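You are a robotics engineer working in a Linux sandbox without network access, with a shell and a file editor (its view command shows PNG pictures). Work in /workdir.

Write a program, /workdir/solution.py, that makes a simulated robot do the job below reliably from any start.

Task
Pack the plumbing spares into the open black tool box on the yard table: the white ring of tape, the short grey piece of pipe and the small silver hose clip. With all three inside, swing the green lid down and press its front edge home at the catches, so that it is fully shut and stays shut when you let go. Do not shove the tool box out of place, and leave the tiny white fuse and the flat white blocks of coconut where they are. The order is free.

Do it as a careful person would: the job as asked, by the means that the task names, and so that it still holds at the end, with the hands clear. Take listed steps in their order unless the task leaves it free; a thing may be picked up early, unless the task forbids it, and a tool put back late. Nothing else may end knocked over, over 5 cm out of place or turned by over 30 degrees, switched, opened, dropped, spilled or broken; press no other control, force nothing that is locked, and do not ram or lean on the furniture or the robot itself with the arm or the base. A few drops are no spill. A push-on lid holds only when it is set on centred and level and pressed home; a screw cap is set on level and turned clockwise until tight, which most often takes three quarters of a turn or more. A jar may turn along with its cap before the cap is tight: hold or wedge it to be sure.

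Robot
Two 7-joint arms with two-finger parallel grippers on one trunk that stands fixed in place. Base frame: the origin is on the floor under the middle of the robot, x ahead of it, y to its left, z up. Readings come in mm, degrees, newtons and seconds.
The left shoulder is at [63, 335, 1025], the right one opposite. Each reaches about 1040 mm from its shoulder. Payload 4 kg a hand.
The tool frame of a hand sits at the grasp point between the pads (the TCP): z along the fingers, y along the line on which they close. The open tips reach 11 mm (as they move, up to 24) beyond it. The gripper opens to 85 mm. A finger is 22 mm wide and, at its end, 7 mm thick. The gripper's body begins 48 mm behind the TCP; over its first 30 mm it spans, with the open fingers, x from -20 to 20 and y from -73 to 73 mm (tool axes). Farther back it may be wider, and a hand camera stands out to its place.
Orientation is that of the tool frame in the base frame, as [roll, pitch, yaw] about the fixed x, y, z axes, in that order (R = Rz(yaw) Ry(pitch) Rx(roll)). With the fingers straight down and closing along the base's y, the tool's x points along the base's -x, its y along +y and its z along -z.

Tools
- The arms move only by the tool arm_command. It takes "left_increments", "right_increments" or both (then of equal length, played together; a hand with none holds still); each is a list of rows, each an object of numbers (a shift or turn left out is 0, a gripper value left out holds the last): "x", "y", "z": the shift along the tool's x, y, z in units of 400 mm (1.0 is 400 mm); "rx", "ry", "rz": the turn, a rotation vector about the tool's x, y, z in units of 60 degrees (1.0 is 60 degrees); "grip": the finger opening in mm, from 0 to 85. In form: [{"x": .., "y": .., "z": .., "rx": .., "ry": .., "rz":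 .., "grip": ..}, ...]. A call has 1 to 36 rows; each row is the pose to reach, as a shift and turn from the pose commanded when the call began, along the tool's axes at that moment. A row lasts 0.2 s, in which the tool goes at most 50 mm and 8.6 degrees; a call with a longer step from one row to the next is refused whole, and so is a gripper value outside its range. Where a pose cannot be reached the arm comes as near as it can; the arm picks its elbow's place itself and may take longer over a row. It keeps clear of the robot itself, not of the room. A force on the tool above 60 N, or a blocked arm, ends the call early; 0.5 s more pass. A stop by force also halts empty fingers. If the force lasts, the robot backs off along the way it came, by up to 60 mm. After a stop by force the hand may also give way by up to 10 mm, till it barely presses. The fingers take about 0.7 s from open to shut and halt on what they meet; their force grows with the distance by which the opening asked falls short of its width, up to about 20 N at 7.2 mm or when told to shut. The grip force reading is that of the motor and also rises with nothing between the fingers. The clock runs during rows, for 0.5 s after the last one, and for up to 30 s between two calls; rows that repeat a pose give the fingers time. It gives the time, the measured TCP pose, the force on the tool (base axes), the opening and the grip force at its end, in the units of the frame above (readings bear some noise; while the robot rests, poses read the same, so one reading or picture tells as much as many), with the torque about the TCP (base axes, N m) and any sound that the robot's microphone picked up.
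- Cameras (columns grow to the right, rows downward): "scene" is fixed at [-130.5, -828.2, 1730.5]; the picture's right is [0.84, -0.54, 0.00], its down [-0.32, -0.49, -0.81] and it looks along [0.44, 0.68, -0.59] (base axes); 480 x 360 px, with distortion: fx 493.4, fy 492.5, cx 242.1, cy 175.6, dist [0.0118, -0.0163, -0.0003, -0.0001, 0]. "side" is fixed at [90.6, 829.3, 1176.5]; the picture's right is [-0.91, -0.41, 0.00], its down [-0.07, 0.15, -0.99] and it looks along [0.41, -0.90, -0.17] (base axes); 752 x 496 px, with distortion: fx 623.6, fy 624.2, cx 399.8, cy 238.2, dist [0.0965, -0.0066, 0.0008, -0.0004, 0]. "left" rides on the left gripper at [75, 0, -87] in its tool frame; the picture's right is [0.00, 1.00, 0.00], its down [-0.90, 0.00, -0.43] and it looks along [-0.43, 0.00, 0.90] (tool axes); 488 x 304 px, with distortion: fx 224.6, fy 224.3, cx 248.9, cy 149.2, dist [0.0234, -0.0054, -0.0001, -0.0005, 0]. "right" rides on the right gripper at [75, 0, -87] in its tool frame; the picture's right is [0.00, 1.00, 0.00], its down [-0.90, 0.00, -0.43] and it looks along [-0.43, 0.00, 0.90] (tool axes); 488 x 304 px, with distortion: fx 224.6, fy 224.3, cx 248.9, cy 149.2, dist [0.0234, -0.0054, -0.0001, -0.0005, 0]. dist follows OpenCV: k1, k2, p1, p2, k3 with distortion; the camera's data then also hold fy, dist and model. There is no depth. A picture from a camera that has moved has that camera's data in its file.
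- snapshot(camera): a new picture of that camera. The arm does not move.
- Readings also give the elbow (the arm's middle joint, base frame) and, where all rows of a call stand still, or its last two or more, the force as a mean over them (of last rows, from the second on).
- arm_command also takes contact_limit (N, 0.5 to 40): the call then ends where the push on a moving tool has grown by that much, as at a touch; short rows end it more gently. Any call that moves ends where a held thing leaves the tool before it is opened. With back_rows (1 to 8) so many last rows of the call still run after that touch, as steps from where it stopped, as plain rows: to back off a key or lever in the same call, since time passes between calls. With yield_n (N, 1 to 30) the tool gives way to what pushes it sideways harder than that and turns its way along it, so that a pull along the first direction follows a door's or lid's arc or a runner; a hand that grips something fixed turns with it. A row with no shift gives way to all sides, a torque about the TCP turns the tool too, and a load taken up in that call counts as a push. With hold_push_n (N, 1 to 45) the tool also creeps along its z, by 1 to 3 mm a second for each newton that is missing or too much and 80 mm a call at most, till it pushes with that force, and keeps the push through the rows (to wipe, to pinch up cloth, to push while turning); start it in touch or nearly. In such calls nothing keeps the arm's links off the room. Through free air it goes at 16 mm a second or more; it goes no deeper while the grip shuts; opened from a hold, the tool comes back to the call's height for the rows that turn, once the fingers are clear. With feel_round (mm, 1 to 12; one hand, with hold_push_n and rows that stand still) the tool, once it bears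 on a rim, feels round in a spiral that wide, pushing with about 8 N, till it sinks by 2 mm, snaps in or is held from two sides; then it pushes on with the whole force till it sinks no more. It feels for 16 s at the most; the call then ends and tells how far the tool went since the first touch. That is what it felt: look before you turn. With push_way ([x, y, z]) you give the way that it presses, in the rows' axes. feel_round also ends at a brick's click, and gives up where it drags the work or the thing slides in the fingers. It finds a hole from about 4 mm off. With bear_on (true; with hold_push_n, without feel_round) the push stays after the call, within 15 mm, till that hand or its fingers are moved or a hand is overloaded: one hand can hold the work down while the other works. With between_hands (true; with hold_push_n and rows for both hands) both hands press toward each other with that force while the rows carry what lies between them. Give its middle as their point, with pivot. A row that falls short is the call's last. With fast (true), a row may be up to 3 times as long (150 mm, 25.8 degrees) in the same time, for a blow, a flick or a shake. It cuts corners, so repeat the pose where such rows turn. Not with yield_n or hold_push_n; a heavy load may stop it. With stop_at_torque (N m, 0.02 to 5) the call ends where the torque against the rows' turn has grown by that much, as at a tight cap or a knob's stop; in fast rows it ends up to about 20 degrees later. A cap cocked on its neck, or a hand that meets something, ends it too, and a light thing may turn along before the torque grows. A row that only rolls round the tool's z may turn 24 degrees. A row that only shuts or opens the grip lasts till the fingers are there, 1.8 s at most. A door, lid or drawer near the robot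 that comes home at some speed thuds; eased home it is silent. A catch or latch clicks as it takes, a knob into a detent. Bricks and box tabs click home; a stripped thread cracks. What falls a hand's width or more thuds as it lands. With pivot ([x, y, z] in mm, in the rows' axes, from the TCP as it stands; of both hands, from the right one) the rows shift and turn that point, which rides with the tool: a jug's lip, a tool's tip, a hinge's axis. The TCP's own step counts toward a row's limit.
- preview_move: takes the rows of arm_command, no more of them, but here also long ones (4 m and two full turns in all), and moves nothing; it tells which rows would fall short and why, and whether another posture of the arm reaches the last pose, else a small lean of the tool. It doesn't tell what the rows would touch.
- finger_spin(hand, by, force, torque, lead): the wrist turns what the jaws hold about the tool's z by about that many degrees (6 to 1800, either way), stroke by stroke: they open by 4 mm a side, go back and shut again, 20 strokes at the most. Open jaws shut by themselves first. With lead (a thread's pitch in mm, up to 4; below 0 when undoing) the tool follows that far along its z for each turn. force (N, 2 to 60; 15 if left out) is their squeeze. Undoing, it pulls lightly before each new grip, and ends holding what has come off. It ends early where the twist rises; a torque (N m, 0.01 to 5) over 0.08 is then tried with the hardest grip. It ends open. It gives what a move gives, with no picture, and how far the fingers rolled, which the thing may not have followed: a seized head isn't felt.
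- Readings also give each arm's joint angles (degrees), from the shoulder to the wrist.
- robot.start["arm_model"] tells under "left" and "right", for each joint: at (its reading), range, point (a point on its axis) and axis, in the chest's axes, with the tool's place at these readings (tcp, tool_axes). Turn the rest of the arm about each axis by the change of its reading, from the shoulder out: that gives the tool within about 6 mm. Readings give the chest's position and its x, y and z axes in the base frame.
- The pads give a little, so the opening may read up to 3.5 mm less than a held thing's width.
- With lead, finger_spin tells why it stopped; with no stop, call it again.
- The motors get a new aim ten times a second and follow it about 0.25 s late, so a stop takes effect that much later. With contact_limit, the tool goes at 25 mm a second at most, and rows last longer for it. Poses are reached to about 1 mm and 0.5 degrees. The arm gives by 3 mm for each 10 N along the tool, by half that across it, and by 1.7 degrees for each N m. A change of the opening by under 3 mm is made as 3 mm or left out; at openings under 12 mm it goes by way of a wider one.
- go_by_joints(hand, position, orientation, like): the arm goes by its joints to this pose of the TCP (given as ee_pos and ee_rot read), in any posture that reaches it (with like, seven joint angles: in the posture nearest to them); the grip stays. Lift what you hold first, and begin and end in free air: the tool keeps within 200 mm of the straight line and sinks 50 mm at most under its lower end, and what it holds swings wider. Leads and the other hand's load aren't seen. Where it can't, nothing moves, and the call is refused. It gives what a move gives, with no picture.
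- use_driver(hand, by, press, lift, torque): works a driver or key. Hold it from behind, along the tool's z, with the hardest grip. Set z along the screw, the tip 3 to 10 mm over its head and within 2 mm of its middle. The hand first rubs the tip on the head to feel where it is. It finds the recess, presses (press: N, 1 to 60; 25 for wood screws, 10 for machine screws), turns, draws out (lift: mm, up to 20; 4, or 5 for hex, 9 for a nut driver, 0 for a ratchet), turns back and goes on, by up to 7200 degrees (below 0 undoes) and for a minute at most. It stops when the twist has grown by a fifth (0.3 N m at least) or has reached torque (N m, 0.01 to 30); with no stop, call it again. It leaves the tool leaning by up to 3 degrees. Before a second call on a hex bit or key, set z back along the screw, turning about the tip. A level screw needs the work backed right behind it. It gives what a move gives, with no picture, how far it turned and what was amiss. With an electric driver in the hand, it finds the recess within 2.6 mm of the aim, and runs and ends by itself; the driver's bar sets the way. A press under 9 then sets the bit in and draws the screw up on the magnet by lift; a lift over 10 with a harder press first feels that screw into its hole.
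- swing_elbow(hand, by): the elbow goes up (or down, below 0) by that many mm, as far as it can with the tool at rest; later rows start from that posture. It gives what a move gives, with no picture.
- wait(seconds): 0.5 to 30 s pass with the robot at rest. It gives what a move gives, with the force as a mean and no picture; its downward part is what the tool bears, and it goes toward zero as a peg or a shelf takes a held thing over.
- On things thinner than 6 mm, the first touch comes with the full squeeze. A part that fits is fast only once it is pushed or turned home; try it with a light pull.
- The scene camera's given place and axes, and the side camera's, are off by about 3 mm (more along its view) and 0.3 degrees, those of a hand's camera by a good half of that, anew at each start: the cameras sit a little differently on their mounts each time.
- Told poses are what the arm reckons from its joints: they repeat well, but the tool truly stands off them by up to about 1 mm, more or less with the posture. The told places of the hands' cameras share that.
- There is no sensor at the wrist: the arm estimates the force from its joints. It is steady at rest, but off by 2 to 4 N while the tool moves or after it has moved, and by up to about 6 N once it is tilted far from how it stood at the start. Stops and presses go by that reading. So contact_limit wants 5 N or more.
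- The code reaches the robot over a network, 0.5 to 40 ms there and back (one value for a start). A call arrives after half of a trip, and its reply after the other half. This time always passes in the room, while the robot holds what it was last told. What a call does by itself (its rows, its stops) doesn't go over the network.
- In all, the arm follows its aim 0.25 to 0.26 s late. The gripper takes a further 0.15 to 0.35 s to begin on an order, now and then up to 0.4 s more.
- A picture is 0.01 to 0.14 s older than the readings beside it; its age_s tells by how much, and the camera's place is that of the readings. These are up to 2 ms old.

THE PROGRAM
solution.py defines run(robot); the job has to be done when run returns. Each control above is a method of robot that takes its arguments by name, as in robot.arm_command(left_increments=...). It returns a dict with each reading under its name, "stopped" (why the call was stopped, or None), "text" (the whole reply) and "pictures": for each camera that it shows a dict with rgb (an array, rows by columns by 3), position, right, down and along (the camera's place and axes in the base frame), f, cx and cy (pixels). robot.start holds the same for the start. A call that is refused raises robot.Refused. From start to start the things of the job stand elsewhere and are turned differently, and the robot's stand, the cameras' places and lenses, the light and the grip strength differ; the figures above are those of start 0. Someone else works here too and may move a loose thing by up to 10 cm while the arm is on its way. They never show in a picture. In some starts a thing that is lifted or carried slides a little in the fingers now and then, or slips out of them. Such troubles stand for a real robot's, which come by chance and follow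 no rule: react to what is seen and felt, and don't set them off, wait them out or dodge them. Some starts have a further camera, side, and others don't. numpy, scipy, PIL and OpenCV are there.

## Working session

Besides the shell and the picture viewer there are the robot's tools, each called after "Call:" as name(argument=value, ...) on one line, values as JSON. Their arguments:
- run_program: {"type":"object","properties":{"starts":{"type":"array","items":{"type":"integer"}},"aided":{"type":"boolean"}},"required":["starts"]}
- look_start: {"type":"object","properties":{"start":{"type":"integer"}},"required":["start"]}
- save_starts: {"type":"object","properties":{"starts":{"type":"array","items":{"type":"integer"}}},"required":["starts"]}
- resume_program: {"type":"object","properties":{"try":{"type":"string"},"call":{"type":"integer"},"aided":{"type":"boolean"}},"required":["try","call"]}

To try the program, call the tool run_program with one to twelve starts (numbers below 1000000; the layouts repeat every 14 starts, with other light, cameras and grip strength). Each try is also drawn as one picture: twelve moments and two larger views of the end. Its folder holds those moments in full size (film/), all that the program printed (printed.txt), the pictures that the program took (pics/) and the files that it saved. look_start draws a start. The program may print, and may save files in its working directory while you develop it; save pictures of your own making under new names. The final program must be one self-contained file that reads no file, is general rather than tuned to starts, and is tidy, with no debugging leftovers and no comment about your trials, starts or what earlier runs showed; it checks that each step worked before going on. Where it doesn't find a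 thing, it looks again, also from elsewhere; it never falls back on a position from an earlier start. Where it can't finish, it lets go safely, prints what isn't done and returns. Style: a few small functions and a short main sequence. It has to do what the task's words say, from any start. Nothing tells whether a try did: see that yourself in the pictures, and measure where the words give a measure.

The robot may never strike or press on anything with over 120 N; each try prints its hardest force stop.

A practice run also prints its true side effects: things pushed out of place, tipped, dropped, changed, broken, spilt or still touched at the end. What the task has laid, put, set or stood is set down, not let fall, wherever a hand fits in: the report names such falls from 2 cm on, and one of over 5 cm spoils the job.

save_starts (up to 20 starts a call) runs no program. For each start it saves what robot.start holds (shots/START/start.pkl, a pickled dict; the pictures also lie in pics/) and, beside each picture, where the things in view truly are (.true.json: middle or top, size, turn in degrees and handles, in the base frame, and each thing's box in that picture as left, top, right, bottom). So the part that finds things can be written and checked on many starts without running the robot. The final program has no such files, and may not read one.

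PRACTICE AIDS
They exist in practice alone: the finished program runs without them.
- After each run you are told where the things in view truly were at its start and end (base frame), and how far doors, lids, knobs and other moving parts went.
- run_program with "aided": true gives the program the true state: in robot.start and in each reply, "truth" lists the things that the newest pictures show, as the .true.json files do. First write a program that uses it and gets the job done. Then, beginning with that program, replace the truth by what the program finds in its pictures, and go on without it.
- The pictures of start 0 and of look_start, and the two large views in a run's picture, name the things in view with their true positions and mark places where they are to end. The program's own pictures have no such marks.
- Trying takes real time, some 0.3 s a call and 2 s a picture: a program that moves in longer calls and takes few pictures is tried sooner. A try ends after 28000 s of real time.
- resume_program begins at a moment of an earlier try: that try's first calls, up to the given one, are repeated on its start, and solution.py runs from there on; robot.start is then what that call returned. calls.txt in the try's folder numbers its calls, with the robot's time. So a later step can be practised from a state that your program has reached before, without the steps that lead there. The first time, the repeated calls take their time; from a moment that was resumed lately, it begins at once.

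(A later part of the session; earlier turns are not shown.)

View /workdir/view/a.png

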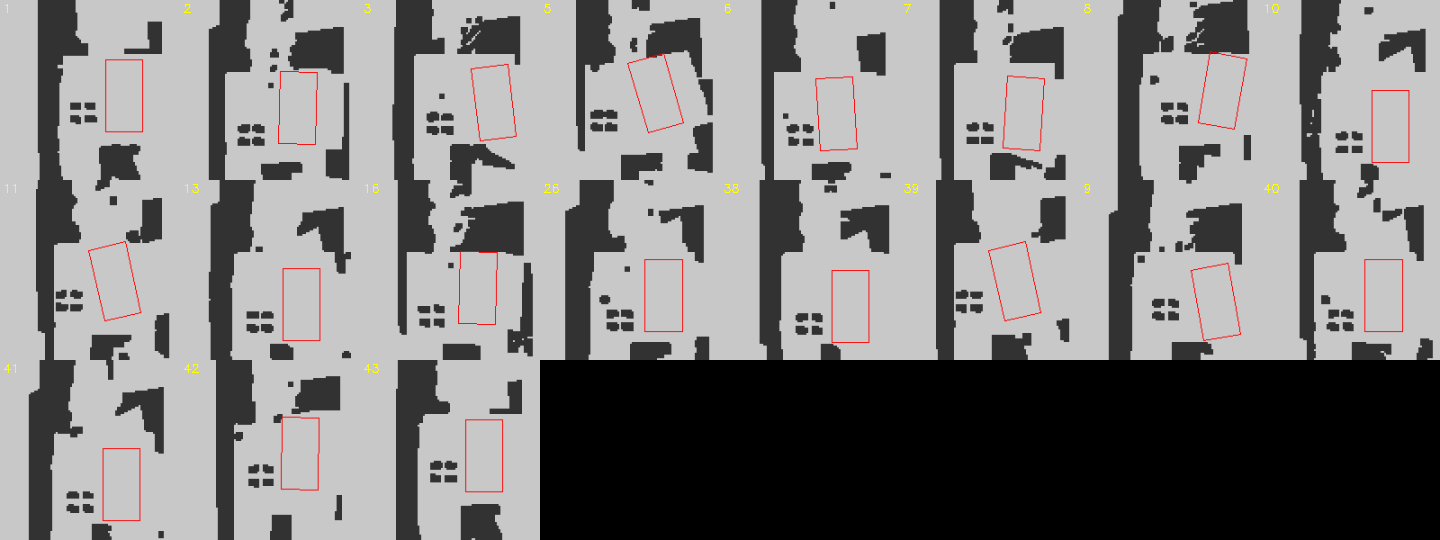

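```bash
cd /workdir; wc -l src/*; cat src/1_geometry.py src/2_models.py src/3_planning.py
```

```text
   81 src/1_geometry.py
  125 src/2_models.py
  196 src/3_planning.py
   90 src/4_vision.py
  183 src/5_spares.py
   90 src/6_driver.py
  270 src/7_job.py
 1035 total
"""Pack the tape, the pipe and the hose clip into the tool box, then shut its lid.

The right arm does the work. The box is found by fitting its shape to the pictures, the
spares by matching their outlines on the table. Every move is planned against a model of
the arm and of what was seen. Units: mm, degrees, newtons; poses are 4 x 4 matrices.
"""
from collections import namedtuple

import cv2
import numpy as np
from scipy.spatial import KDTree
from scipy.spatial.transform import Rotation

X, Y, Z = np.eye(3)
RNG = np.random.default_rng(0)


class Trouble(Exception):
    """A step did not work."""


# ---------------------------------------------------------------- geometry

def vector(*parts):
    return np.stack(np.broadcast_arrays(*parts), -1).astype(float)


def unit(v):
    return v / np.linalg.norm(v, axis=-1, keepdims=True)


def pose(axes, place):
    axes, place = np.asarray(axes), np.asarray(place)
    out = np.zeros(np.broadcast_shapes(axes.shape[:-2], place.shape[:-1]) + (4, 4))
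    out[..., :3, :3], out[..., :3, 3], out[..., 3, 3] = axes, place, 1
    return out


def shift(x, y, z):
    return pose(np.eye(3), vector(x, y, z))


def turn(axis, degrees):
    angle = np.radians(degrees)[..., None, None]
    cross = np.cross(np.eye(3), axis)
    return pose(np.eye(3) + np.sin(angle) * cross + (1 - np.cos(angle)) * (cross @ cross), np.zeros(3))


def carried(frame, points):
    """Points given in a frame, in the axes that the frame itself is given in."""
    return points @ np.swapaxes(frame[..., :3, :3], -1, -2) + frame[..., None, :3, 3]


def block(frame, low, high):
    low, high = np.array(low, float), np.array(high, float)
    return np.linalg.inv(frame @ shift(*(low + high) / 2)).astype(np.float32), np.float32((high - low) / 2)


def distance(blocks, points):
    """Signed distance from each point to the nearest block."""
    flat = np.float32(points.reshape(-1, 3).T)
    nearest = np.full(flat.shape[1], 1e4, np.float32)
    for inverse, half in blocks:
        out = np.abs(inverse[:3, :3] @ flat + inverse[:3, 3:]) - half[:, None]
        inside = np.minimum(out.max(0), 0)
        nearest = np.minimum(nearest, np.sqrt((np.maximum(out, 0) ** 2).sum(0)) + inside)
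    return nearest.reshape(points.shape[:-1])


def evolve(cost, samples, spread, rounds, size=160, keep=12):
    """Improve the best samples by random changes. The cost may correct its samples in place."""
    costs = cost(samples)
    for step in range(rounds):
        best = np.argsort(costs)[:keep]
        young = samples[RNG.choice(best, size)]
        young += RNG.normal(size=young.shape) * spread * RNG.random((size, 1)) * (1 - step / rounds / 1.5)
        costs = np.r_[costs[best], cost(young)]
        samples = np.r_[samples[best], young]
    return samples[np.argmin(costs)], costs.min()


# ---------------------------------------------------------------- the box and the arm

Kind = namedtuple("Kind", "name radius bore height")
TAPE = Kind("tape", 24, 12, 12)
PIPE = Kind("pipe", 14, 10.5, 30)
CLIP = Kind("hose clip", 10.5, 9.5, 9)
SPARES = TAPE, PIPE, CLIP

# The box's frame lies in the middle of its hinge: x toward the catches, z up.
BOX_HEIGHT, BOX_FRONT, BOX_END, BOX_FLOOR = 124, 206, 200, -120
LID_DEPTH, LID_OPEN, CATCH = 55, 105, 112
BOX_PARTS = [((1, -200, -124), (14, 200, -1)), ((198, -200, -124), (211, 200, -1)),
             ((6, -200, -124), (206, -190, -1)), ((6, 190, -124), (206, 200, -1)),
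             ((6, -200, -124), (206, 200, BOX_FLOOR)), ((206, -140, -30), (217, 140, -1))]
LID_PARTS = [((4, -201, 47), (208, 201, 56)), ((4, -201, 0), (12, 201, 56)), ((200, -201, 0), (208, 201, 56)),
             ((4, -201, 0), (208, -193, 56)), ((4, 193, 0), (208, 201, 56)),
             ((96, -82, 56), (116, 82, 86)), ((206, -135, -14), (216, 135, 26))]
ROBOT_PARTS = [((-80, -460, 0), (170, 460, 745)), ((10, -380, 0), (110, -280, 1070)),
               ((-80, -40, 0), (30, 40, 2000)), ((-200, -150, 1560), (200, 150, 2000)),
               ((-200, 330, 0), (1200, 900, 2000))]


def lid_frame(box, angle):
    return box @ turn(Y, -np.asarray(angle, float))


def box_blocks(box, lid_angle):
    lid = [] if lid_angle is None else [block(lid_frame(box, lid_angle), *part) for part in LID_PARTS]
    return [block(box, *part) for part in BOX_PARTS] + lid


def table_height(box):
    return box[2, 3] - BOX_HEIGHT


def room_blocks(box):
    """The robot's own body, the table, all that is left of the box, and the wall.

    The wall is taken to begin right behind the farthest point of the open box."""
    rim = carried(box, vector([0, 0, 212, 212], [-200, 200] * 2, 0))
    lid = carried(lid_frame(box, LID_OPEN), vector(208, [-200, 200], LID_DEPTH + 3))
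    wall = max(rim[:, 0].max() + 12, lid[:, 0].max())
    left = carried(box, vector(106, [-200, 200], 0))[:, 1].max() + 40
    parts = ROBOT_PARTS + [((200, -300, 0), (1200, 900, table_height(box))),
                           ((wall, -2000, 0), (2000, 2000, 3000)), ((440, max(left, 280), 0), (1200, 900, 1050))]
    return [block(np.eye(4), *part) for part in parts]


def tip_reach(opening):
    """How far the fingertips stand beyond the TCP."""
    return 11 + 57 * (np.sqrt(1 - (0.643 - (85 - opening) / 114) ** 2) - 0.766)


def hand_spheres(opening):
    """Rows of x, y, z (tool axes), radius and the gap that each sphere should keep."""
    half, tip = opening / 2, tip_reach(opening)
    side = [(x, half + 3.5, tip - back, 3.5, 5) for x in (-7.5, 7.5) for back in (3.5, 14, 25)]
    side += [(x, half + 10, tip - 42, 11, 7) for x in (-6, 6)]
    side += [(0, 22 + 0.35 * opening, -46, 17, 9), (0, 44 + 0.14 * opening, -66, 19, 10),
             (0, 20, -72, 22, 10), (0, 28, -92, 24, 12), (62, 26, -155, 22, 14)]
    middle = [(0, 0, -112, 40, 14), (0, 0, -150, 41, 14), (0, 0, -185, 40, 16), (0, 0, -220, 39, 18),
              (0, 0, -260, 40, 18), (-42, 0, -105, 20, 12), (80, 0, -97, 19, 12), (62, 0, -155, 22, 14)]
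    return np.r_[side, np.multiply(side, (1, -1, 1, 1, 1)), middle]


class Arm:
    """Kinematics of one arm, for many postures at once."""

    # Spheres round the links: two joints, how far between them, offset along the second's axis, radius.
    LINKS = np.array([(1, 3, 0.4, 0, 50), (1, 3, 0.6, 0, 50), (1, 3, 0.8, 0, 52), (1, 3, 1, 25, 52),
                      (1, 3, 1, -25, 52), (3, 5, 0.2, 0, 50), (3, 5, 0.35, 0, 46), (3, 5, 0.5, 0, 42),
                      (3, 5, 0.65, 0, 40), (3, 5, 0.82, 0, 42), (3, 5, 1, 18, 42), (3, 5, 1, -18, 42)])

    def __init__(self, start, side):
        model = start["arm_model"][side]
        chest = pose(np.transpose(start["chest axes"]), start["chest position"])
        self.zero = np.array(model["at"])
        self.low, self.high = np.transpose(model["range"])
        self.high[1] = min(self.high[1], 100)  # keeps the elbow up, over the furniture
        self.points = carried(chest, np.array(model["point"]))
        self.axes = unit(np.array(model["axis"]) @ chest[:3, :3].T)
        self.tool = chest @ pose(np.transpose(model["tool_axes"]), model["tcp"])

    def forward(self, joints):
        """The tool's pose, and a point on and the direction of each joint's axis."""
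        frame, points, axes = np.eye(4), [], []
        for i, (point, axis) in enumerate(zip(self.points, self.axes)):
            link = turn(axis, joints[..., i] - self.zero[i])
            link[..., :3, 3] = point - link[..., :3, :3] @ point
            frame = frame @ link
            points.append(frame[..., :3, :3] @ point + frame[..., :3, 3])
            axes.append(frame[..., :3, :3] @ axis)
        return frame @ self.tool, np.stack(points, -2), np.stack(axes, -2)

    def solve(self, joints, goal, steps):
        """Move toward the goal by the least joint motion, as the robot does."""
        for _ in range(steps):
            tool, points, axes = self.forward(joints)
            twist = np.cross(tool[..., :3, :3], goal[..., :3, :3], axis=-2).sum(-1) / 2
            error = np.concatenate([(goal - tool)[..., :3, 3] / 400, twist], -1)
            jac = np.concatenate([np.cross(axes, (tool[..., None, :3, 3] - points) / 400), axes], -1)
            gram = np.swapaxes(jac, -1, -2) @ jac + 1e-4 * np.eye(6)
            step = np.degrees(jac @ np.linalg.solve(gram, error[..., None]))[..., 0]
            step /= np.maximum(1, np.abs(step).max(-1, keepdims=True) / 30)
            joints = np.clip(joints + step, self.low, self.high)
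        return joints

    def follow(self, joints, poses, steps):
        """The postures along rows of poses, beginning near the given ones."""
        track = [self.solve(joints, poses[:, 0], steps)]
        for i in range(1, poses.shape[1]):
            track.append(self.solve(track[-1], poses[:, i], 2))
        return np.stack(track, 1)

    def gaps(self, joints, blocks, hand):
        """The tool's poses, and the gap round each sphere as a share of the gap it should keep."""
        tool, points, axes = self.forward(joints)
        first, second = self.LINKS[:, :2].T.astype(int)
        along, aside = self.LINKS[:, 2:3], self.LINKS[:, 3:4]
        links = points[..., first, :] * (1 - along) + points[..., second, :] * along + axes[..., second, :] * aside
        centres = np.concatenate([carried(tool, hand[:, :3]), links], -2)
        radii, wanted = np.r_[hand[:, 3], self.LINKS[:, 4]], np.r_[hand[:, 4], np.full(len(along), 22)]
        return tool, (distance(blocks, centres) - radii) / wanted


# ---------------------------------------------------------------- planning

Stroke = namedtuple("Stroke", "poses joints cost")
SEED_JOINTS = np.array([(-50, 0, -110, 30, -150, -100, -160), (90, 70, 110, 120, 150, 100, 160)])
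FINGERS_DOWN = turn(Y, 180.0)
CAMERA = vector(75, 0, -87)  # in the tool's axes
TIP_GAP = 1.0  # between the fingertips and the table, in a grasp
FORK = 76  # the opening with which the fingers straddle the lid
SWING_ANGLES = np.r_[[LID_OPEN] * 3, np.linspace(LID_OPEN, 3, 18), 3, 3]


def crowding(gaps):
    """A cost that rises as the gaps close, and steeply once they are gone."""
    per_pose = (np.maximum(1 - gaps, 0) ** 2 + 20 * np.maximum(-gaps, 0)).sum(-1)
    return per_pose.max(-1) + per_pose.mean(-1)


def plan_stroke(arm, now, shape, bounds, blocks, hand, entry=-1):
    """Choose a row of tool poses, and postures for it, that are in reach and clear of the blocks.

    shape(*values) gives the poses and a cost of its own for values within the bounds.
    The row is entered at the pose `entry`; postures near `now` are preferred there."""
    low, high = np.transpose(bounds).astype(float)
    count = len(low)

    def judge(samples, steps, part=slice(None)):
        samples[:, :count] = np.clip(samples[:, :count], low, high)
        poses, liking = shape(*samples[:, :count].T[..., None])
        poses = poses[:, part]
        joints = arm.follow(samples[:, count:], poses, steps)
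        samples[:, count:] = joints[:, 0]
        tool, gaps = arm.gaps(joints, blocks, hand)
        miss = np.abs((tool - poses)[..., :3, :] * (100, 100, 100, 1)).max((1, 2, 3))
        slack = np.minimum(joints - arm.low, arm.high - joints).min(1)
        jerk = np.abs(np.diff(joints, axis=1, prepend=joints[:, :1])).max((1, 2))
        cost = (crowding(gaps) + np.ravel(liking) + np.maximum(miss - 1, 0) + (np.maximum(jerk - 14, 0) / 6) ** 2
                + (np.maximum(1 - slack / 14, 0) ** 2).sum(-1) * 4 + np.abs(joints[:, entry] - now).sum(-1) / 500)
        return cost, poses, joints, (gaps.min((1, 2)) > -0.1) & (miss < 3) & (slack.min(-1) > 2)

    best = Stroke(None, None, np.inf)
    for attempt in range(10):
        samples = np.c_[RNG.uniform(low, high, (1500, count)), RNG.uniform(*SEED_JOINTS, (1500, 7))]
        samples[::4, count:] = now
        samples = samples[np.argsort(judge(samples, 16, slice(1))[0])[:300]]
        spread = np.r_[(high - low) / 8, np.full(7, 10)]
        sample, _ = evolve(lambda s: judge(s, 5)[0], samples, spread, 10 + 2 * attempt)
        cost, poses, joints, works = judge(sample[None], 3)
        if works[0] and cost[0] < best.cost:
            best = Stroke(poses[0], joints[0], cost[0])
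        if best.cost < 1.2 + 0.5 * attempt:
            break
    if best.poses is None:
        raise Trouble("the hand does not fit or reach there")
    return best


def plan_transit(arm, start, goal, blocks, hand, risk):
    """Postures to pass on the way between two postures; risk(places) weighs where the tool goes."""
    blend = np.linspace(0, 1, 9)[1:, None]

    def judge(samples):
        vias = samples.reshape(len(samples), -1, 7)
        vias[:] = np.clip(vias, arm.low + 5, arm.high - 5)
        nodes = np.concatenate([np.tile(start, (len(vias), 1, 1)), vias, np.tile(goal, (len(vias), 1, 1))], 1)
        legs = np.diff(nodes, axis=1)
        tool, gaps = arm.gaps((nodes[:, :-1, None] + legs[:, :, None] * blend).reshape(len(vias), -1, 7), blocks, hand)
        places = tool[..., :3, 3]
        strides = np.linalg.norm(np.diff(places, axis=1), axis=-1)
        length = np.linalg.norm(legs, axis=-1).sum(-1) / 200 + strides.sum(-1) / 1000
        return crowding(gaps) + length + risk(places) + np.maximum(strides.max(-1) - 40, 0) / 10, nodes, gaps

    line = np.linspace(start, goal, 5)[1:-1]
    for effort in (1, 2, 4):
        size = 250 * effort
        bends = RNG.normal(size=(size, 1, 7)) * [[0.8], [1], [0.8]] + RNG.normal(size=(size, 3, 7)) * 0.4
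        samples = (line + bends * np.linspace(0, 35, size)[:, None, None]).reshape(size, -1)
        best, _ = evolve(lambda s: judge(s)[0], samples, 9, 12 * effort, size=100)
        _, nodes, gaps = judge(best[None])
        if gaps.min() > 0.25:
            return nodes[0, 1:]
    raise Trouble("there is no clear way there")


def leaning(heading, tilt):
    """Fingers down and closing level, then leant so that they point toward the heading."""
    return turn(Z, heading) @ turn(Y, -tilt) @ FINGERS_DOWN


def lifted(frames, rise, lean, heading):
    """The frames raised by `rise`, along a line that leans back from the heading."""
    back = rise * np.tan(np.radians(lean))
    return shift(-back * np.cos(np.radians(heading)), -back * np.sin(np.radians(heading)), rise) @ frames


def on_tips(frames, opening, spot):
    """The frames placed with the fingertips' low edge over the spot, and down at its height."""
    edge = np.clip(18 * frames[..., 2, 0], -7.5, 7.5)
    rise = np.abs(frames[..., 2, 0]) * (11 - np.abs(edge)) + np.abs(frames[..., 2, 1]) * (opening / 2 + 7)
    return shift(spot[..., 0], spot[..., 1], spot[..., 2] + rise) @ frames @ shift(edge, 0, -tip_reach(opening))


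def shunning(shape, bounds, hand, clutter):
    """The shape with a further cost where the fingers, at its low end, come near the points of clutter."""
    tree, fingers = KDTree(clutter), hand[hand[:, 2] > -30]

    def careful(*values):
        poses, cost = shape(*values)
        gaps = tree.query(carried(poses[:, :3], fingers[:, :3]), distance_upper_bound=50)[0] - fingers[:, 3]
        return poses, cost + (np.maximum(1 - gaps / 9, 0) ** 2).sum(-1).max(-1, keepdims=True) * 4
    return careful, bounds


def screened(blocks, poses, target):
    """A cost for blocks that come near the line of sight from the hand's camera to the target."""
    line = target + (carried(poses, CAMERA[None]) - target) * np.linspace(0.15, 0.95, 17)[:, None]
    return 3 * np.maximum(1 - distance(blocks, line) / 18, 0).sum((1, 2))[:, None]


def look_shape(target, reach, blocks):
    """One pose from which the hand's camera looks down on the target, well clear of the fingers."""
    sight = unit(vector(-0.22, 0, 1))

    def shape(heading, tilt, spin, away):
        poses = shift(*target) @ leaning(heading, tilt) @ turn(Z, spin) @ pose(np.eye(3), -CAMERA - away[..., None] * sight)
        slant = 1 + poses[..., 2, :3] @ sight
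        return poses, screened(blocks, poses, target) + 12 * slant + ((away - reach) / 40) ** 2 + ((spin - heading) / 25) ** 2
    return shape, [(-90, 90), (-10, 55), (-120, 120), (reach - 60, reach + 150)]


def grasp_shape(spare, blocks):
    """From a grasp of the spare up to a hover over it. Unless it is round from above, the pads lie along it."""
    def shape(heading, tilt, lean, aside):
        spot = spare.spot + vector(aside * np.cos(np.radians(heading)), aside * np.sin(np.radians(heading)), TIP_GAP)
        grasp = on_tips(leaning(heading, tilt), 2 * spare.kind.radius, spot)
        poses = lifted(grasp, np.array([0, 12, 25, 45, 70, 95]), tilt + lean, heading)
        askew = np.radians(heading - spare.bearing) * (spare.lying or spare.kind is CLIP)
        return poses, ((tilt / 14) ** 2 + (lean / 30) ** 2 + (aside / 2) ** 2 + 12 * np.sin(2 * askew) ** 2
                       + np.sin(askew) ** 2 + screened(blocks, poses[:, [2, -1]], spare.spot + 10 * Z))
    return shape, [(-180, 180), (-50, 50), (-15, 15), (-5, 5)]


def set_down_shape(box, kind, grasp):
    """From the box's floor up to a hover over its rim, with the spare about as upright as in the grasp."""
    def shape(across, along, heading, tilt, spin, lean):
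        axes = leaning(heading, tilt) @ turn(Z, spin)
        spot = carried(box, vector(across, along, BOX_FLOOR + TIP_GAP))
        poses = lifted(on_tips(axes, 2 * kind.radius, spot), np.linspace(0, 175, 8), tilt + lean, heading)
        tipped = np.degrees(np.arccos(np.clip(axes[..., 2, :3] @ grasp[2, :3], -1, 1)))
        return poses, (tipped / 28) ** 2 + (lean / 30) ** 2 + ((spot[..., 1] - box[1, 3] - 30) / 110) ** 2
    return shape, [(45, 165), (-160, 160), (-120, 120), (0, 50), (-200, 200), (-30, 10)]


def swing_shape(box):
    """The open fingers straddle the lid's right end, ride down with it and draw out from under its rim."""
    side = -np.sign(box[1, 1])
    lid = lid_frame(box, SWING_ANGLES)
    done = 1 - SWING_ANGLES / LID_OPEN
    coming, leaving = np.zeros((2, len(lid)))
    coming[:3], leaving[-2:] = (80, 50, 25), (25, 60)
    body = hand_spheres(FORK)[hand_spheres(FORK)[:, 2] < -60]
    tips = vector([-11, 11] * 2, np.repeat([-1, 1], 2) * (FORK / 2 + 7), tip_reach(FORK))

    def shape(hold_open, hold_shut, yaw_open, yaw_shut, pitch_open, pitch_shut, flip):
        yaw, pitch = yaw_open + (yaw_shut - yaw_open) * done, pitch_open + (pitch_shut - pitch_open) * done
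        forward = np.linalg.inv(lid[:, :3, :3]) @ box[:3, :3] @ (turn(Z, -yaw) @ turn(X, side * pitch))[..., :3, 1:2]
        forward = -side * forward[..., 0]
        across = unit(Z - forward * forward[..., 2:])
        closing = across * np.sign(flip + 1e-9)[..., None]
        axes = np.stack([np.cross(closing, forward), closing, forward], -1)
        sine, cosine = forward[..., 2], across[..., 2]
        bite = (15 - 11 * np.abs(axes[..., 1, 0])) / np.maximum(-side * forward[..., 1], 0.3)
        ahead = bite + LID_DEPTH / 2 * np.abs(sine) - tip_reach(FORK) - coming
        outer = 5 / cosine + LID_DEPTH / 2 * cosine + (bite + LID_DEPTH * np.abs(sine)) * np.maximum(-sine, 0) / cosine
        hold = hold_open + (hold_shut - hold_open) * np.clip((90 - SWING_ANGLES) / 40, 0, 1)
        middle = vector(hold, side * (BOX_END + leaving), LID_DEPTH / 2)
        local = pose(axes, middle + forward * ahead[..., None] + across * (outer - FORK / 2)[..., None])
        under_rim = box[2, 3] + 1.5 - carried(lid @ local, tips)[..., 2].min(-1)
        play = (FORK - outer - LID_DEPTH / 2 * cosine).min(-1)
        gaps = distance([block(np.eye(4), (0, -201, -10), (216, 201, 60))], carried(local, body[:, :3])) - body[:, 3]
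        cost = (crowding(gaps / body[:, 4]) + np.maximum(7 - play, 0) ** 2 / 4
                + (np.maximum(np.abs(sine) - 0.35, 0).max(-1) / 0.06) ** 2)
        return (shift(0, 0, np.maximum(under_rim, 0)) @ lid @ local,
                cost[:, None] + (178 - hold_shut) / 15 + (yaw_shut / 35) ** 2 + (178 - hold_open) / 150)
    return shape, [(85, 178), (130, 178), (-25, 40), (-10, 55), (-15, 30), (10, 22), (-1, 1)]


def press_shape(box, along):
    """From the shut fingers' tips on the lid's front edge up to a hover over it."""
    spot = carried(box, vector(BOX_FRONT - 16, [along], LID_DEPTH + 4))[0]

    def shape(heading, tilt, spin):
        axes = leaning(heading, tilt) @ turn(Z, spin)
        return lifted(on_tips(axes, 0, spot), np.array([0, 20, 45, 70]), 0, heading), (tilt / 35) ** 2
    return shape, [(-60, 120), (0, 65), (-200, 200)]
```

```bash
cd /workdir; cat src/4_vision.py src/5_spares.py
```

```text
# ---------------------------------------------------------------- finding the box

def corners(low, high, taper=0):
    bits = np.array([(i & 1, i >> 1 & 1, i >> 2) for i in range(8)])
    return np.where(bits, high, low) + taper * (1 - bits[:, 2:]) * (1 - 2 * bits) * (1, 1, 0)


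# Each edge of a six-sided solid: its two corners, and a further corner of each of its two faces.
EDGES = np.array([(i, i ^ a, i ^ b, i ^ c) for a, b, c in ((1, 2, 4), (2, 1, 4), (4, 1, 2))
                  for i in range(8) if not i & a])
BOX_SOLID = corners((4.5, -198.5, -124), (209, 198.5, -5), taper=6), np.repeat([0, 0, 10], 4)
LID_SOLID = corners((4.5, -197.5, 0), (207.5, 197.5, 54)), np.array([0, 0, 13, 13] * 2 + [9] * 4)


def project(picture, points):
    """The column and row of each point; -1000 for points out of the lens's field."""
    local = (points - picture["position"]) @ np.transpose([picture["right"], picture["down"], picture["along"]])
    flat = local[..., :2] / np.maximum(local[..., 2:], 1)
    spread = (flat ** 2).sum(-1, keepdims=True)
    k1, k2 = picture["dist"][:2]
    pixels = flat * (1 + k1 * spread + k2 * spread ** 2) * (picture["f"], picture["fy"]) + (picture["cx"], picture["cy"])
    return np.where((local[..., 2:] > 1) & (spread < 2), pixels, -1000)


def sample(image, pixels):
    """The image's values at the pixels; NaN outside it."""
    places = np.float32(pixels).reshape(-1, pixels.shape[-2], 2)
    values = [cv2.remap(image, part, None, cv2.INTER_LINEAR, borderValue=[np.nan] * 4)
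              for part in np.array_split(places, len(places) // 30000 + 1)]
    return np.concatenate(values).reshape(pixels.shape[:-1] + image.shape[2:])


def shades(picture, blur):
    """How dark and how green each pixel is, on scales that exposure and colour cast only offset."""
    red, green, blue = cv2.split(cv2.GaussianBlur(np.float32(picture["rgb"]), (0, 0), blur) + 25)
    return cv2.merge([-np.log(red + green + blue), np.log(green / red)])


def outline_steps(picture, image, frames, solid, span):
    """The image's step from `span` pixels outside to as far inside, along a solid's outline in each frame."""
    points, rounding = solid
    first, second = points[EDGES[:, 0]], points[EDGES[:, 1]]
    eye = carried(np.linalg.inv(frames), np.array([picture["position"]]))
    normal = unit(np.cross(first - eye, second - eye))
    side = np.sign(((points[EDGES[:, 2:]] - first[:, None]) * normal[:, :, None]).sum(-1)).mean(-1, keepdims=True)
    along = first[:, None] + (second - first)[:, None] * np.linspace(0.06, 0.94, 14)[:, None]
    inset = rounding[:, None] * (np.abs(normal).sum(-1, keepdims=True) - 1)
    reach = np.linalg.norm(along - eye[:, None], axis=-1, keepdims=True) * span / picture["f"]
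    inner, outer = (sample(image, project(picture, carried(frames[:, None], along + (side * normal)[:, :, None]
                                                           * (inset[:, :, None] + offset)))) for offset in (reach, -reach))
    return np.nan_to_num(inner - outer), np.linalg.norm(second - first, axis=-1) / 400


def box_match(views, boxes, span, lid_angle=LID_OPEN):
    """How well the outlines of a dark box and its green lid show in the views, for each pose."""
    total = 0
    for picture, image in views:
        steps, lengths = outline_steps(picture, image, boxes, BOX_SOLID, span)
        total += np.tanh(np.maximum(steps[..., 0], 0) / 1.0).mean(-1) @ lengths
        steps, lengths = outline_steps(picture, image, lid_frame(boxes, lid_angle), LID_SOLID, span)
        total += np.tanh(np.maximum(steps, 0) / (1.2, 0.3)).mean(-2) @ (0.5, 1) @ lengths
    return total / len(views)


def box_frames(values):
    """Frames of the box from rows of its middle's x and y, the hinge's height and its heading."""
    x, y, z, heading = np.transpose(values)
    return shift(x, y, z) @ turn(Z, heading) @ shift(-106, 0, 0)


def fit_box(pictures, samples, spans, height_known=False):
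    """The best pose of the box near the samples, refined from coarse to fine, and how well it matches."""
    for span in spans:
        views = [(picture, shades(picture, span / 2)) for picture in pictures]
        best, cost = evolve(lambda s: -box_match(views, box_frames(s), span), samples,
                            np.array([2.5, 2.5, 0 if height_known else 1.5, 0.7]) * span, 16, size=40, keep=4)
        samples = best[None]
    return best, -cost


def search_box(pictures):
    """The pose of the box, looked for all over the table."""
    views = [(picture, shades(picture, 7)) for picture in pictures]
    samples = RNG.uniform((480, -200, 800, 0), (900, 320, 890, 360), (12, 500, 4))
    matches = np.concatenate([box_match(views, box_frames(part), 14) for part in samples])
    samples = samples.reshape(-1, 4)[np.argsort(-matches)[:120]]
    quarters = samples[:, 3] // 90
    fits = [fit_box(pictures, samples[quarters == quarter], (12, 6, 3)) for quarter in np.unique(quarters)]
    return max(fits, key=lambda fit: fit[1])


# ---------------------------------------------------------------- finding the spares

Spare = namedtuple("Spare", "kind spot bearing lying match")
View = namedtuple("View", "picture field")
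WORK_AREA = (220, -330), (950, 420)
SURE = {(TAPE, False): 0.5, (PIPE, False): 0.62, (PIPE, True): 0.52, (CLIP, False): 0.4}  # least match, by kind and lying
# How much brighter and bluer a spare is than the ground round it, least and most: on wood, and in the box.
TONES = {TAPE: [[(0.28, 0.12), (2, 1)], [(0.45, -0.1), (2, 1)]],
         PIPE: [[(-0.6, 0.15), (0.22, 0.4)], [(-0.5, 0.03), (0.75, 0.2)]],
         CLIP: [[(-0.55, 0), (0.03, 0.15)], [(-0.4, -0.03), (0.2, 0.06)]]}


def camera_tool(picture):
    """The pose of the tool that a hand's camera rides on."""
    axes = np.transpose([-np.array(picture["down"]), picture["right"], picture["along"]])
    return pose(axes, picture["position"]) @ turn(Y, 25.4) @ shift(*-CAMERA)


def hand_view(picture, opening):
    """A hand's picture with, for each pixel: the cosine and sine of twice its edge's angle (faded
    where edges are faint), its brightness and its blueness. The fingers are blanked out."""
    red, green, blue = cv2.split(np.log(cv2.GaussianBlur(np.float32(picture["rgb"]), (0, 0), 0.8) + 20))
    tones = cv2.merge([(red + green + blue) / 3, blue - red])
    dx, dy = cv2.Sobel(tones, -1, 1, 0, scale=0.1), cv2.Sobel(tones, -1, 0, 1, scale=0.1)
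    tensor = cv2.merge([(dy * dy - dx * dx).sum(-1), (-2 * dx * dy).sum(-1), (dx * dx + dy * dy).sum(-1)])
    tensor = cv2.GaussianBlur(tensor, (0, 0), 0.5)
    field = np.dstack([tensor[..., :2] / (tensor[..., 2:] + 0.018 ** 2), tones])
    tips = carried(camera_tool(picture), vector(11, [-opening / 2, opening / 2], tip_reach(opening)))
    (left, top), (right, _) = project(picture, tips).astype(int)
    field[top - 3:, :left + 3] = field[top - 3:, right - 3:] = field[top + 70:] = np.nan
    return View(picture, field)


def edge_agreement(view, pixels):
    """For each piece of a line of pixels: its run, its length in view, and how well it follows an edge."""
    step = np.diff(pixels, axis=-2)
    run = step @ (1, 1j) + 1e-6
    edges = sample(view.field, pixels[..., 1:, :] - step / 2)[..., :2] @ (1, 1j)
    return run, np.minimum(np.abs(run), 30) * np.isfinite(edges), np.nan_to_num(edges * run.conj() / run).real


def tube_pixels(picture, kind, lying, spots, bearings):
    """The mouth's rim and the outline, in the picture, of a spare that rests on each of the spots."""
    rise = kind.radius if lying else kind.height / 2
    frames = shift(*(spots + rise * Z).T) @ turn(Z, bearings) @ turn(Y, 90.0 * lying)
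    eye = carried(np.linalg.inv(frames), np.array([picture["position"]]))[:, 0]
    facing = frames @ turn(Z, np.degrees(np.arctan2(eye[:, 1], eye[:, 0])))
    facing[:, :3, 2] *= np.sign(eye[:, 2:])
    angles = np.radians(np.r_[np.linspace(-90, 270, 17), 270, 270, np.linspace(270, 450, 7), 90, 90, 90])
    heights = np.r_[[3] * 17, 1, -1, [-3] * 7, -1, 1, 3] * kind.height / 6
    circle = vector(np.cos(angles), np.sin(angles), 0)
    return [project(picture, carried(facing, (circle * radius + heights[:, None] * Z)[part]))
            for radius, part in ((kind.bore, slice(17)), (kind.radius, slice(8, None)))]


def spare_match(view, kind, lying, spots, bearings, boxed):
    """How well a spare on each of the spots shows, 1 at best: by its edges all round, and by its tone."""
    mouth, outline = tube_pixels(view.picture, kind, lying, spots, bearings)
    (_, mouth_seen, mouth_fit), (run, seen, fit) = edge_agreement(view, mouth), edge_agreement(view, outline)
    length = seen.sum(-1) + 1e-6
    edges = ((fit * seen).sum(-1) + (mouth_fit * mouth_seen).sum(-1) * 0.7) / (length + mouth_seen.sum(-1) * 0.7 + 4)
    uneven = (fit - ((fit * seen).sum(-1) / length)[:, None]) * seen
    lopsided = np.max([np.abs((uneven * (run / np.abs(run)) ** k).sum(-1)) for k in (1, 2)], 0) / length
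    middle = outline.mean(-2, keepdims=True)
    inner, outer = (sample(view.field, middle + (outline - middle) * (1 + reach / kind.radius)) for reach in (-4, 4.5))
    tone = np.median(np.nan_to_num(inner - outer)[..., 2:], axis=-2)
    low, high = np.moveaxis(np.array(TONES[kind])[np.int8(boxed)], 1, 0)
    in_view = np.minimum(length / np.abs(run).sum(-1) / 0.8, 1)
    return edges * in_view - 0.7 * lopsided - np.abs(tone - np.clip(tone, low, high)) @ (1, 3)


def hidden(blocks, eye, points):
    """Whether a block stands between the eye and each point."""
    found = np.zeros(len(points), bool)
    for inverse, half in blocks:
        origin = carried(inverse, eye[None])
        faces = (np.array([[-half], [half]]) - origin) / (carried(inverse, points) - origin + 1e-9)
        found |= np.maximum(faces.min(0).max(-1), 0) < np.minimum(faces.max(0).min(-1), 1)
    return found


def in_box(box, points):
    across, along, _ = carried(np.linalg.inv(box), points).T
    return (across > 0) & (across < BOX_FRONT) & (np.abs(along) < BOX_END)


def resting(box, places):
    """The spots at these x and y, on the table or on the box's floor."""
    spots = vector(places[:, 0], places[:, 1], table_height(box))
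    return spots + in_box(box, spots)[:, None] * (BOX_HEIGHT + BOX_FLOOR) * Z


def open_spots(picture, box, rise):
    """Spots all over the picture where a thing that high would be in plain view."""
    height, width = picture["rgb"].shape[:2]
    columns, rows = np.mgrid[20:width - 20:3, 12:0.7 * height:3].reshape(2, -1)
    rays = vector((columns - picture["cx"]) / picture["f"], (rows - picture["cy"]) / picture["fy"], 1)
    rays = rays @ [picture["right"], picture["down"], picture["along"]]
    rays, eye = rays[unit(rays)[:, 2] < -0.55], np.array(picture["position"])
    spots = resting(box, eye + rays * (table_height(box) + rise - eye[2]) / rays[:, 2:])
    spots = spots[np.all((spots[:, :2] > WORK_AREA[0]) & (spots[:, :2] < WORK_AREA[1]), -1)]
    return spots[~hidden(box_blocks(box, LID_OPEN), eye, spots + rise * Z)]


def screw_bearing(view, spot):
    """The way in which the screw's housing stands out from a hose clip on the spot."""
    bearings = np.arange(0, 360, 4)
    outline = vector([12, 14, 16] + [17.5] * 4 + [16, 14, 12], [-5.5] * 4 + [-2, 2] + [5.5] * 4, 8.5)
    top = vector([[13.5], [15.5]], [-4, -2, 0, 2, 4], 8).reshape(-1, 3)
    outline, top = (project(view.picture, carried(shift(*spot) @ turn(Z, bearings), part)) for part in (outline, top))
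    _, seen, fit = edge_agreement(view, outline)
    blueness = np.ma.masked_invalid(sample(view.field, top)[..., 3])
    unlike_ground = np.abs(blueness - np.ma.median(blueness)).filled(0).mean(-1)
    return bearings[np.argmax((fit * seen).sum(-1) / (seen.sum(-1) + 1) + 4 * unlike_ground)]


def fit_spare(view, box, kind, lying, spots):
    """The best match for a spare near any of the spots."""
    def cost(samples):
        places = resting(box, samples)
        return -spare_match(view, kind, lying, places, samples[:, 2], in_box(box, places))

    samples = np.concatenate([vector(spots[:, 0], spots[:, 1], bearing) for bearing in (range(0, 180, 20) if lying else [0])])
    costs = np.concatenate([cost(part) for part in np.array_split(samples, len(samples) // 2000 + 1)])
    best, lowest = evolve(cost, samples[np.argsort(costs)[:40]], np.array([2.5, 2.5, 10 * lying]), 8, size=160, keep=30)
    spot = resting(box, best[None])[0]
    return Spare(kind, spot, screw_bearing(view, spot) if kind is CLIP else best[2], lying, -lowest)


def find_spares(view, box, mistakes):
    """The spares that show in the view, other than at the spots of earlier mistakes.

    Each one found is blanked out in the view, lest a part of it pass for the next."""
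    found = {}
    for kind in SPARES:
        spots = open_spots(view.picture, box, kind.height / 2)
        for mistake in mistakes:
            spots = spots[np.linalg.norm(spots - mistake.spot, axis=-1) > 15 * (mistake.kind is kind)]
        fits = [fit_spare(view, box, kind, lying, spots) for lying in (False, True) if (kind, lying) in SURE and len(spots)]
        spare = max((fit for fit in fits if fit.match > SURE[kind, fit.lying]), key=lambda fit: fit.match, default=None)
        if spare:
            outline = np.int32(tube_pixels(view.picture, kind, spare.lying, spare.spot[None], spare.bearing)[1].round())
            cv2.fillPoly(view.field, outline, [np.nan] * 4)
            cv2.polylines(view.field, outline, True, [np.nan] * 4, 3)
            found[kind] = spare
    return found


def seen_again(view, box, spare):
    """The spare as it shows in a new view, or None if it is not about where it was."""
    again = fit_spare(view, box, spare.kind, spare.lying, spare.spot + np.mgrid[-6:7:2, -6:7:2, :1].reshape(3, -1).T)
    return again if again.match > SURE[spare.kind, spare.lying] - 0.1 else None


def white_points(view, spot):
    """Points on the white things that lie round a spot on the table."""
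    steps = np.arange(-72, 73, 4)
    tops = spot + vector(steps, steps[:, None], 16)
    tones = np.ma.masked_invalid(sample(view.field, project(view.picture, tops))[..., 2:])
    white = tops[np.all((tones - np.ma.median(tones, (0, 1))).filled(0) > (0.25, 0.1), -1)]
    return np.r_[white, white - 11 * Z]


def hazard_map(views, box, clear_spot):
    """For each 10 mm of x and y: how much of the ground round there is not bare wood, as it is round the clear spot."""
    cells = vector(np.arange(0, 1000, 10), np.arange(-500, 500, 10)[:, None], clear_spot[2]).reshape(-1, 3)
    near, votes = np.linalg.norm(cells - clear_spot, axis=-1) < 110, 0
    for picture, field in views:
        blueness = sample(field, project(picture, cells[None]))[0, :, 3]
        blueness[hidden(box_blocks(box, LID_OPEN), np.array(picture["position"]), cells)] = np.nan
        blueness = np.ma.masked_invalid(blueness)
        votes += np.sign(blueness - np.ma.median(blueness[near]) - 0.07).filled(0)
    unlike_wood = cv2.morphologyEx(np.float32(votes > 0).reshape(100, 100), cv2.MORPH_OPEN, np.ones((3, 3)))
    return unlike_wood


def spare_points(spare):
    """Points on a spare's sides."""
    reach = spare.kind.radius + 5 * (spare.lying or spare.kind is CLIP)
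    ring = carried(turn(Z, np.arange(0, 360, 15)), vector([[reach], [reach / 2]], 0, np.arange(4, spare.kind.height + 2, 5)).reshape(-1, 3))
    return spare.spot + ring.reshape(-1, 3)
```

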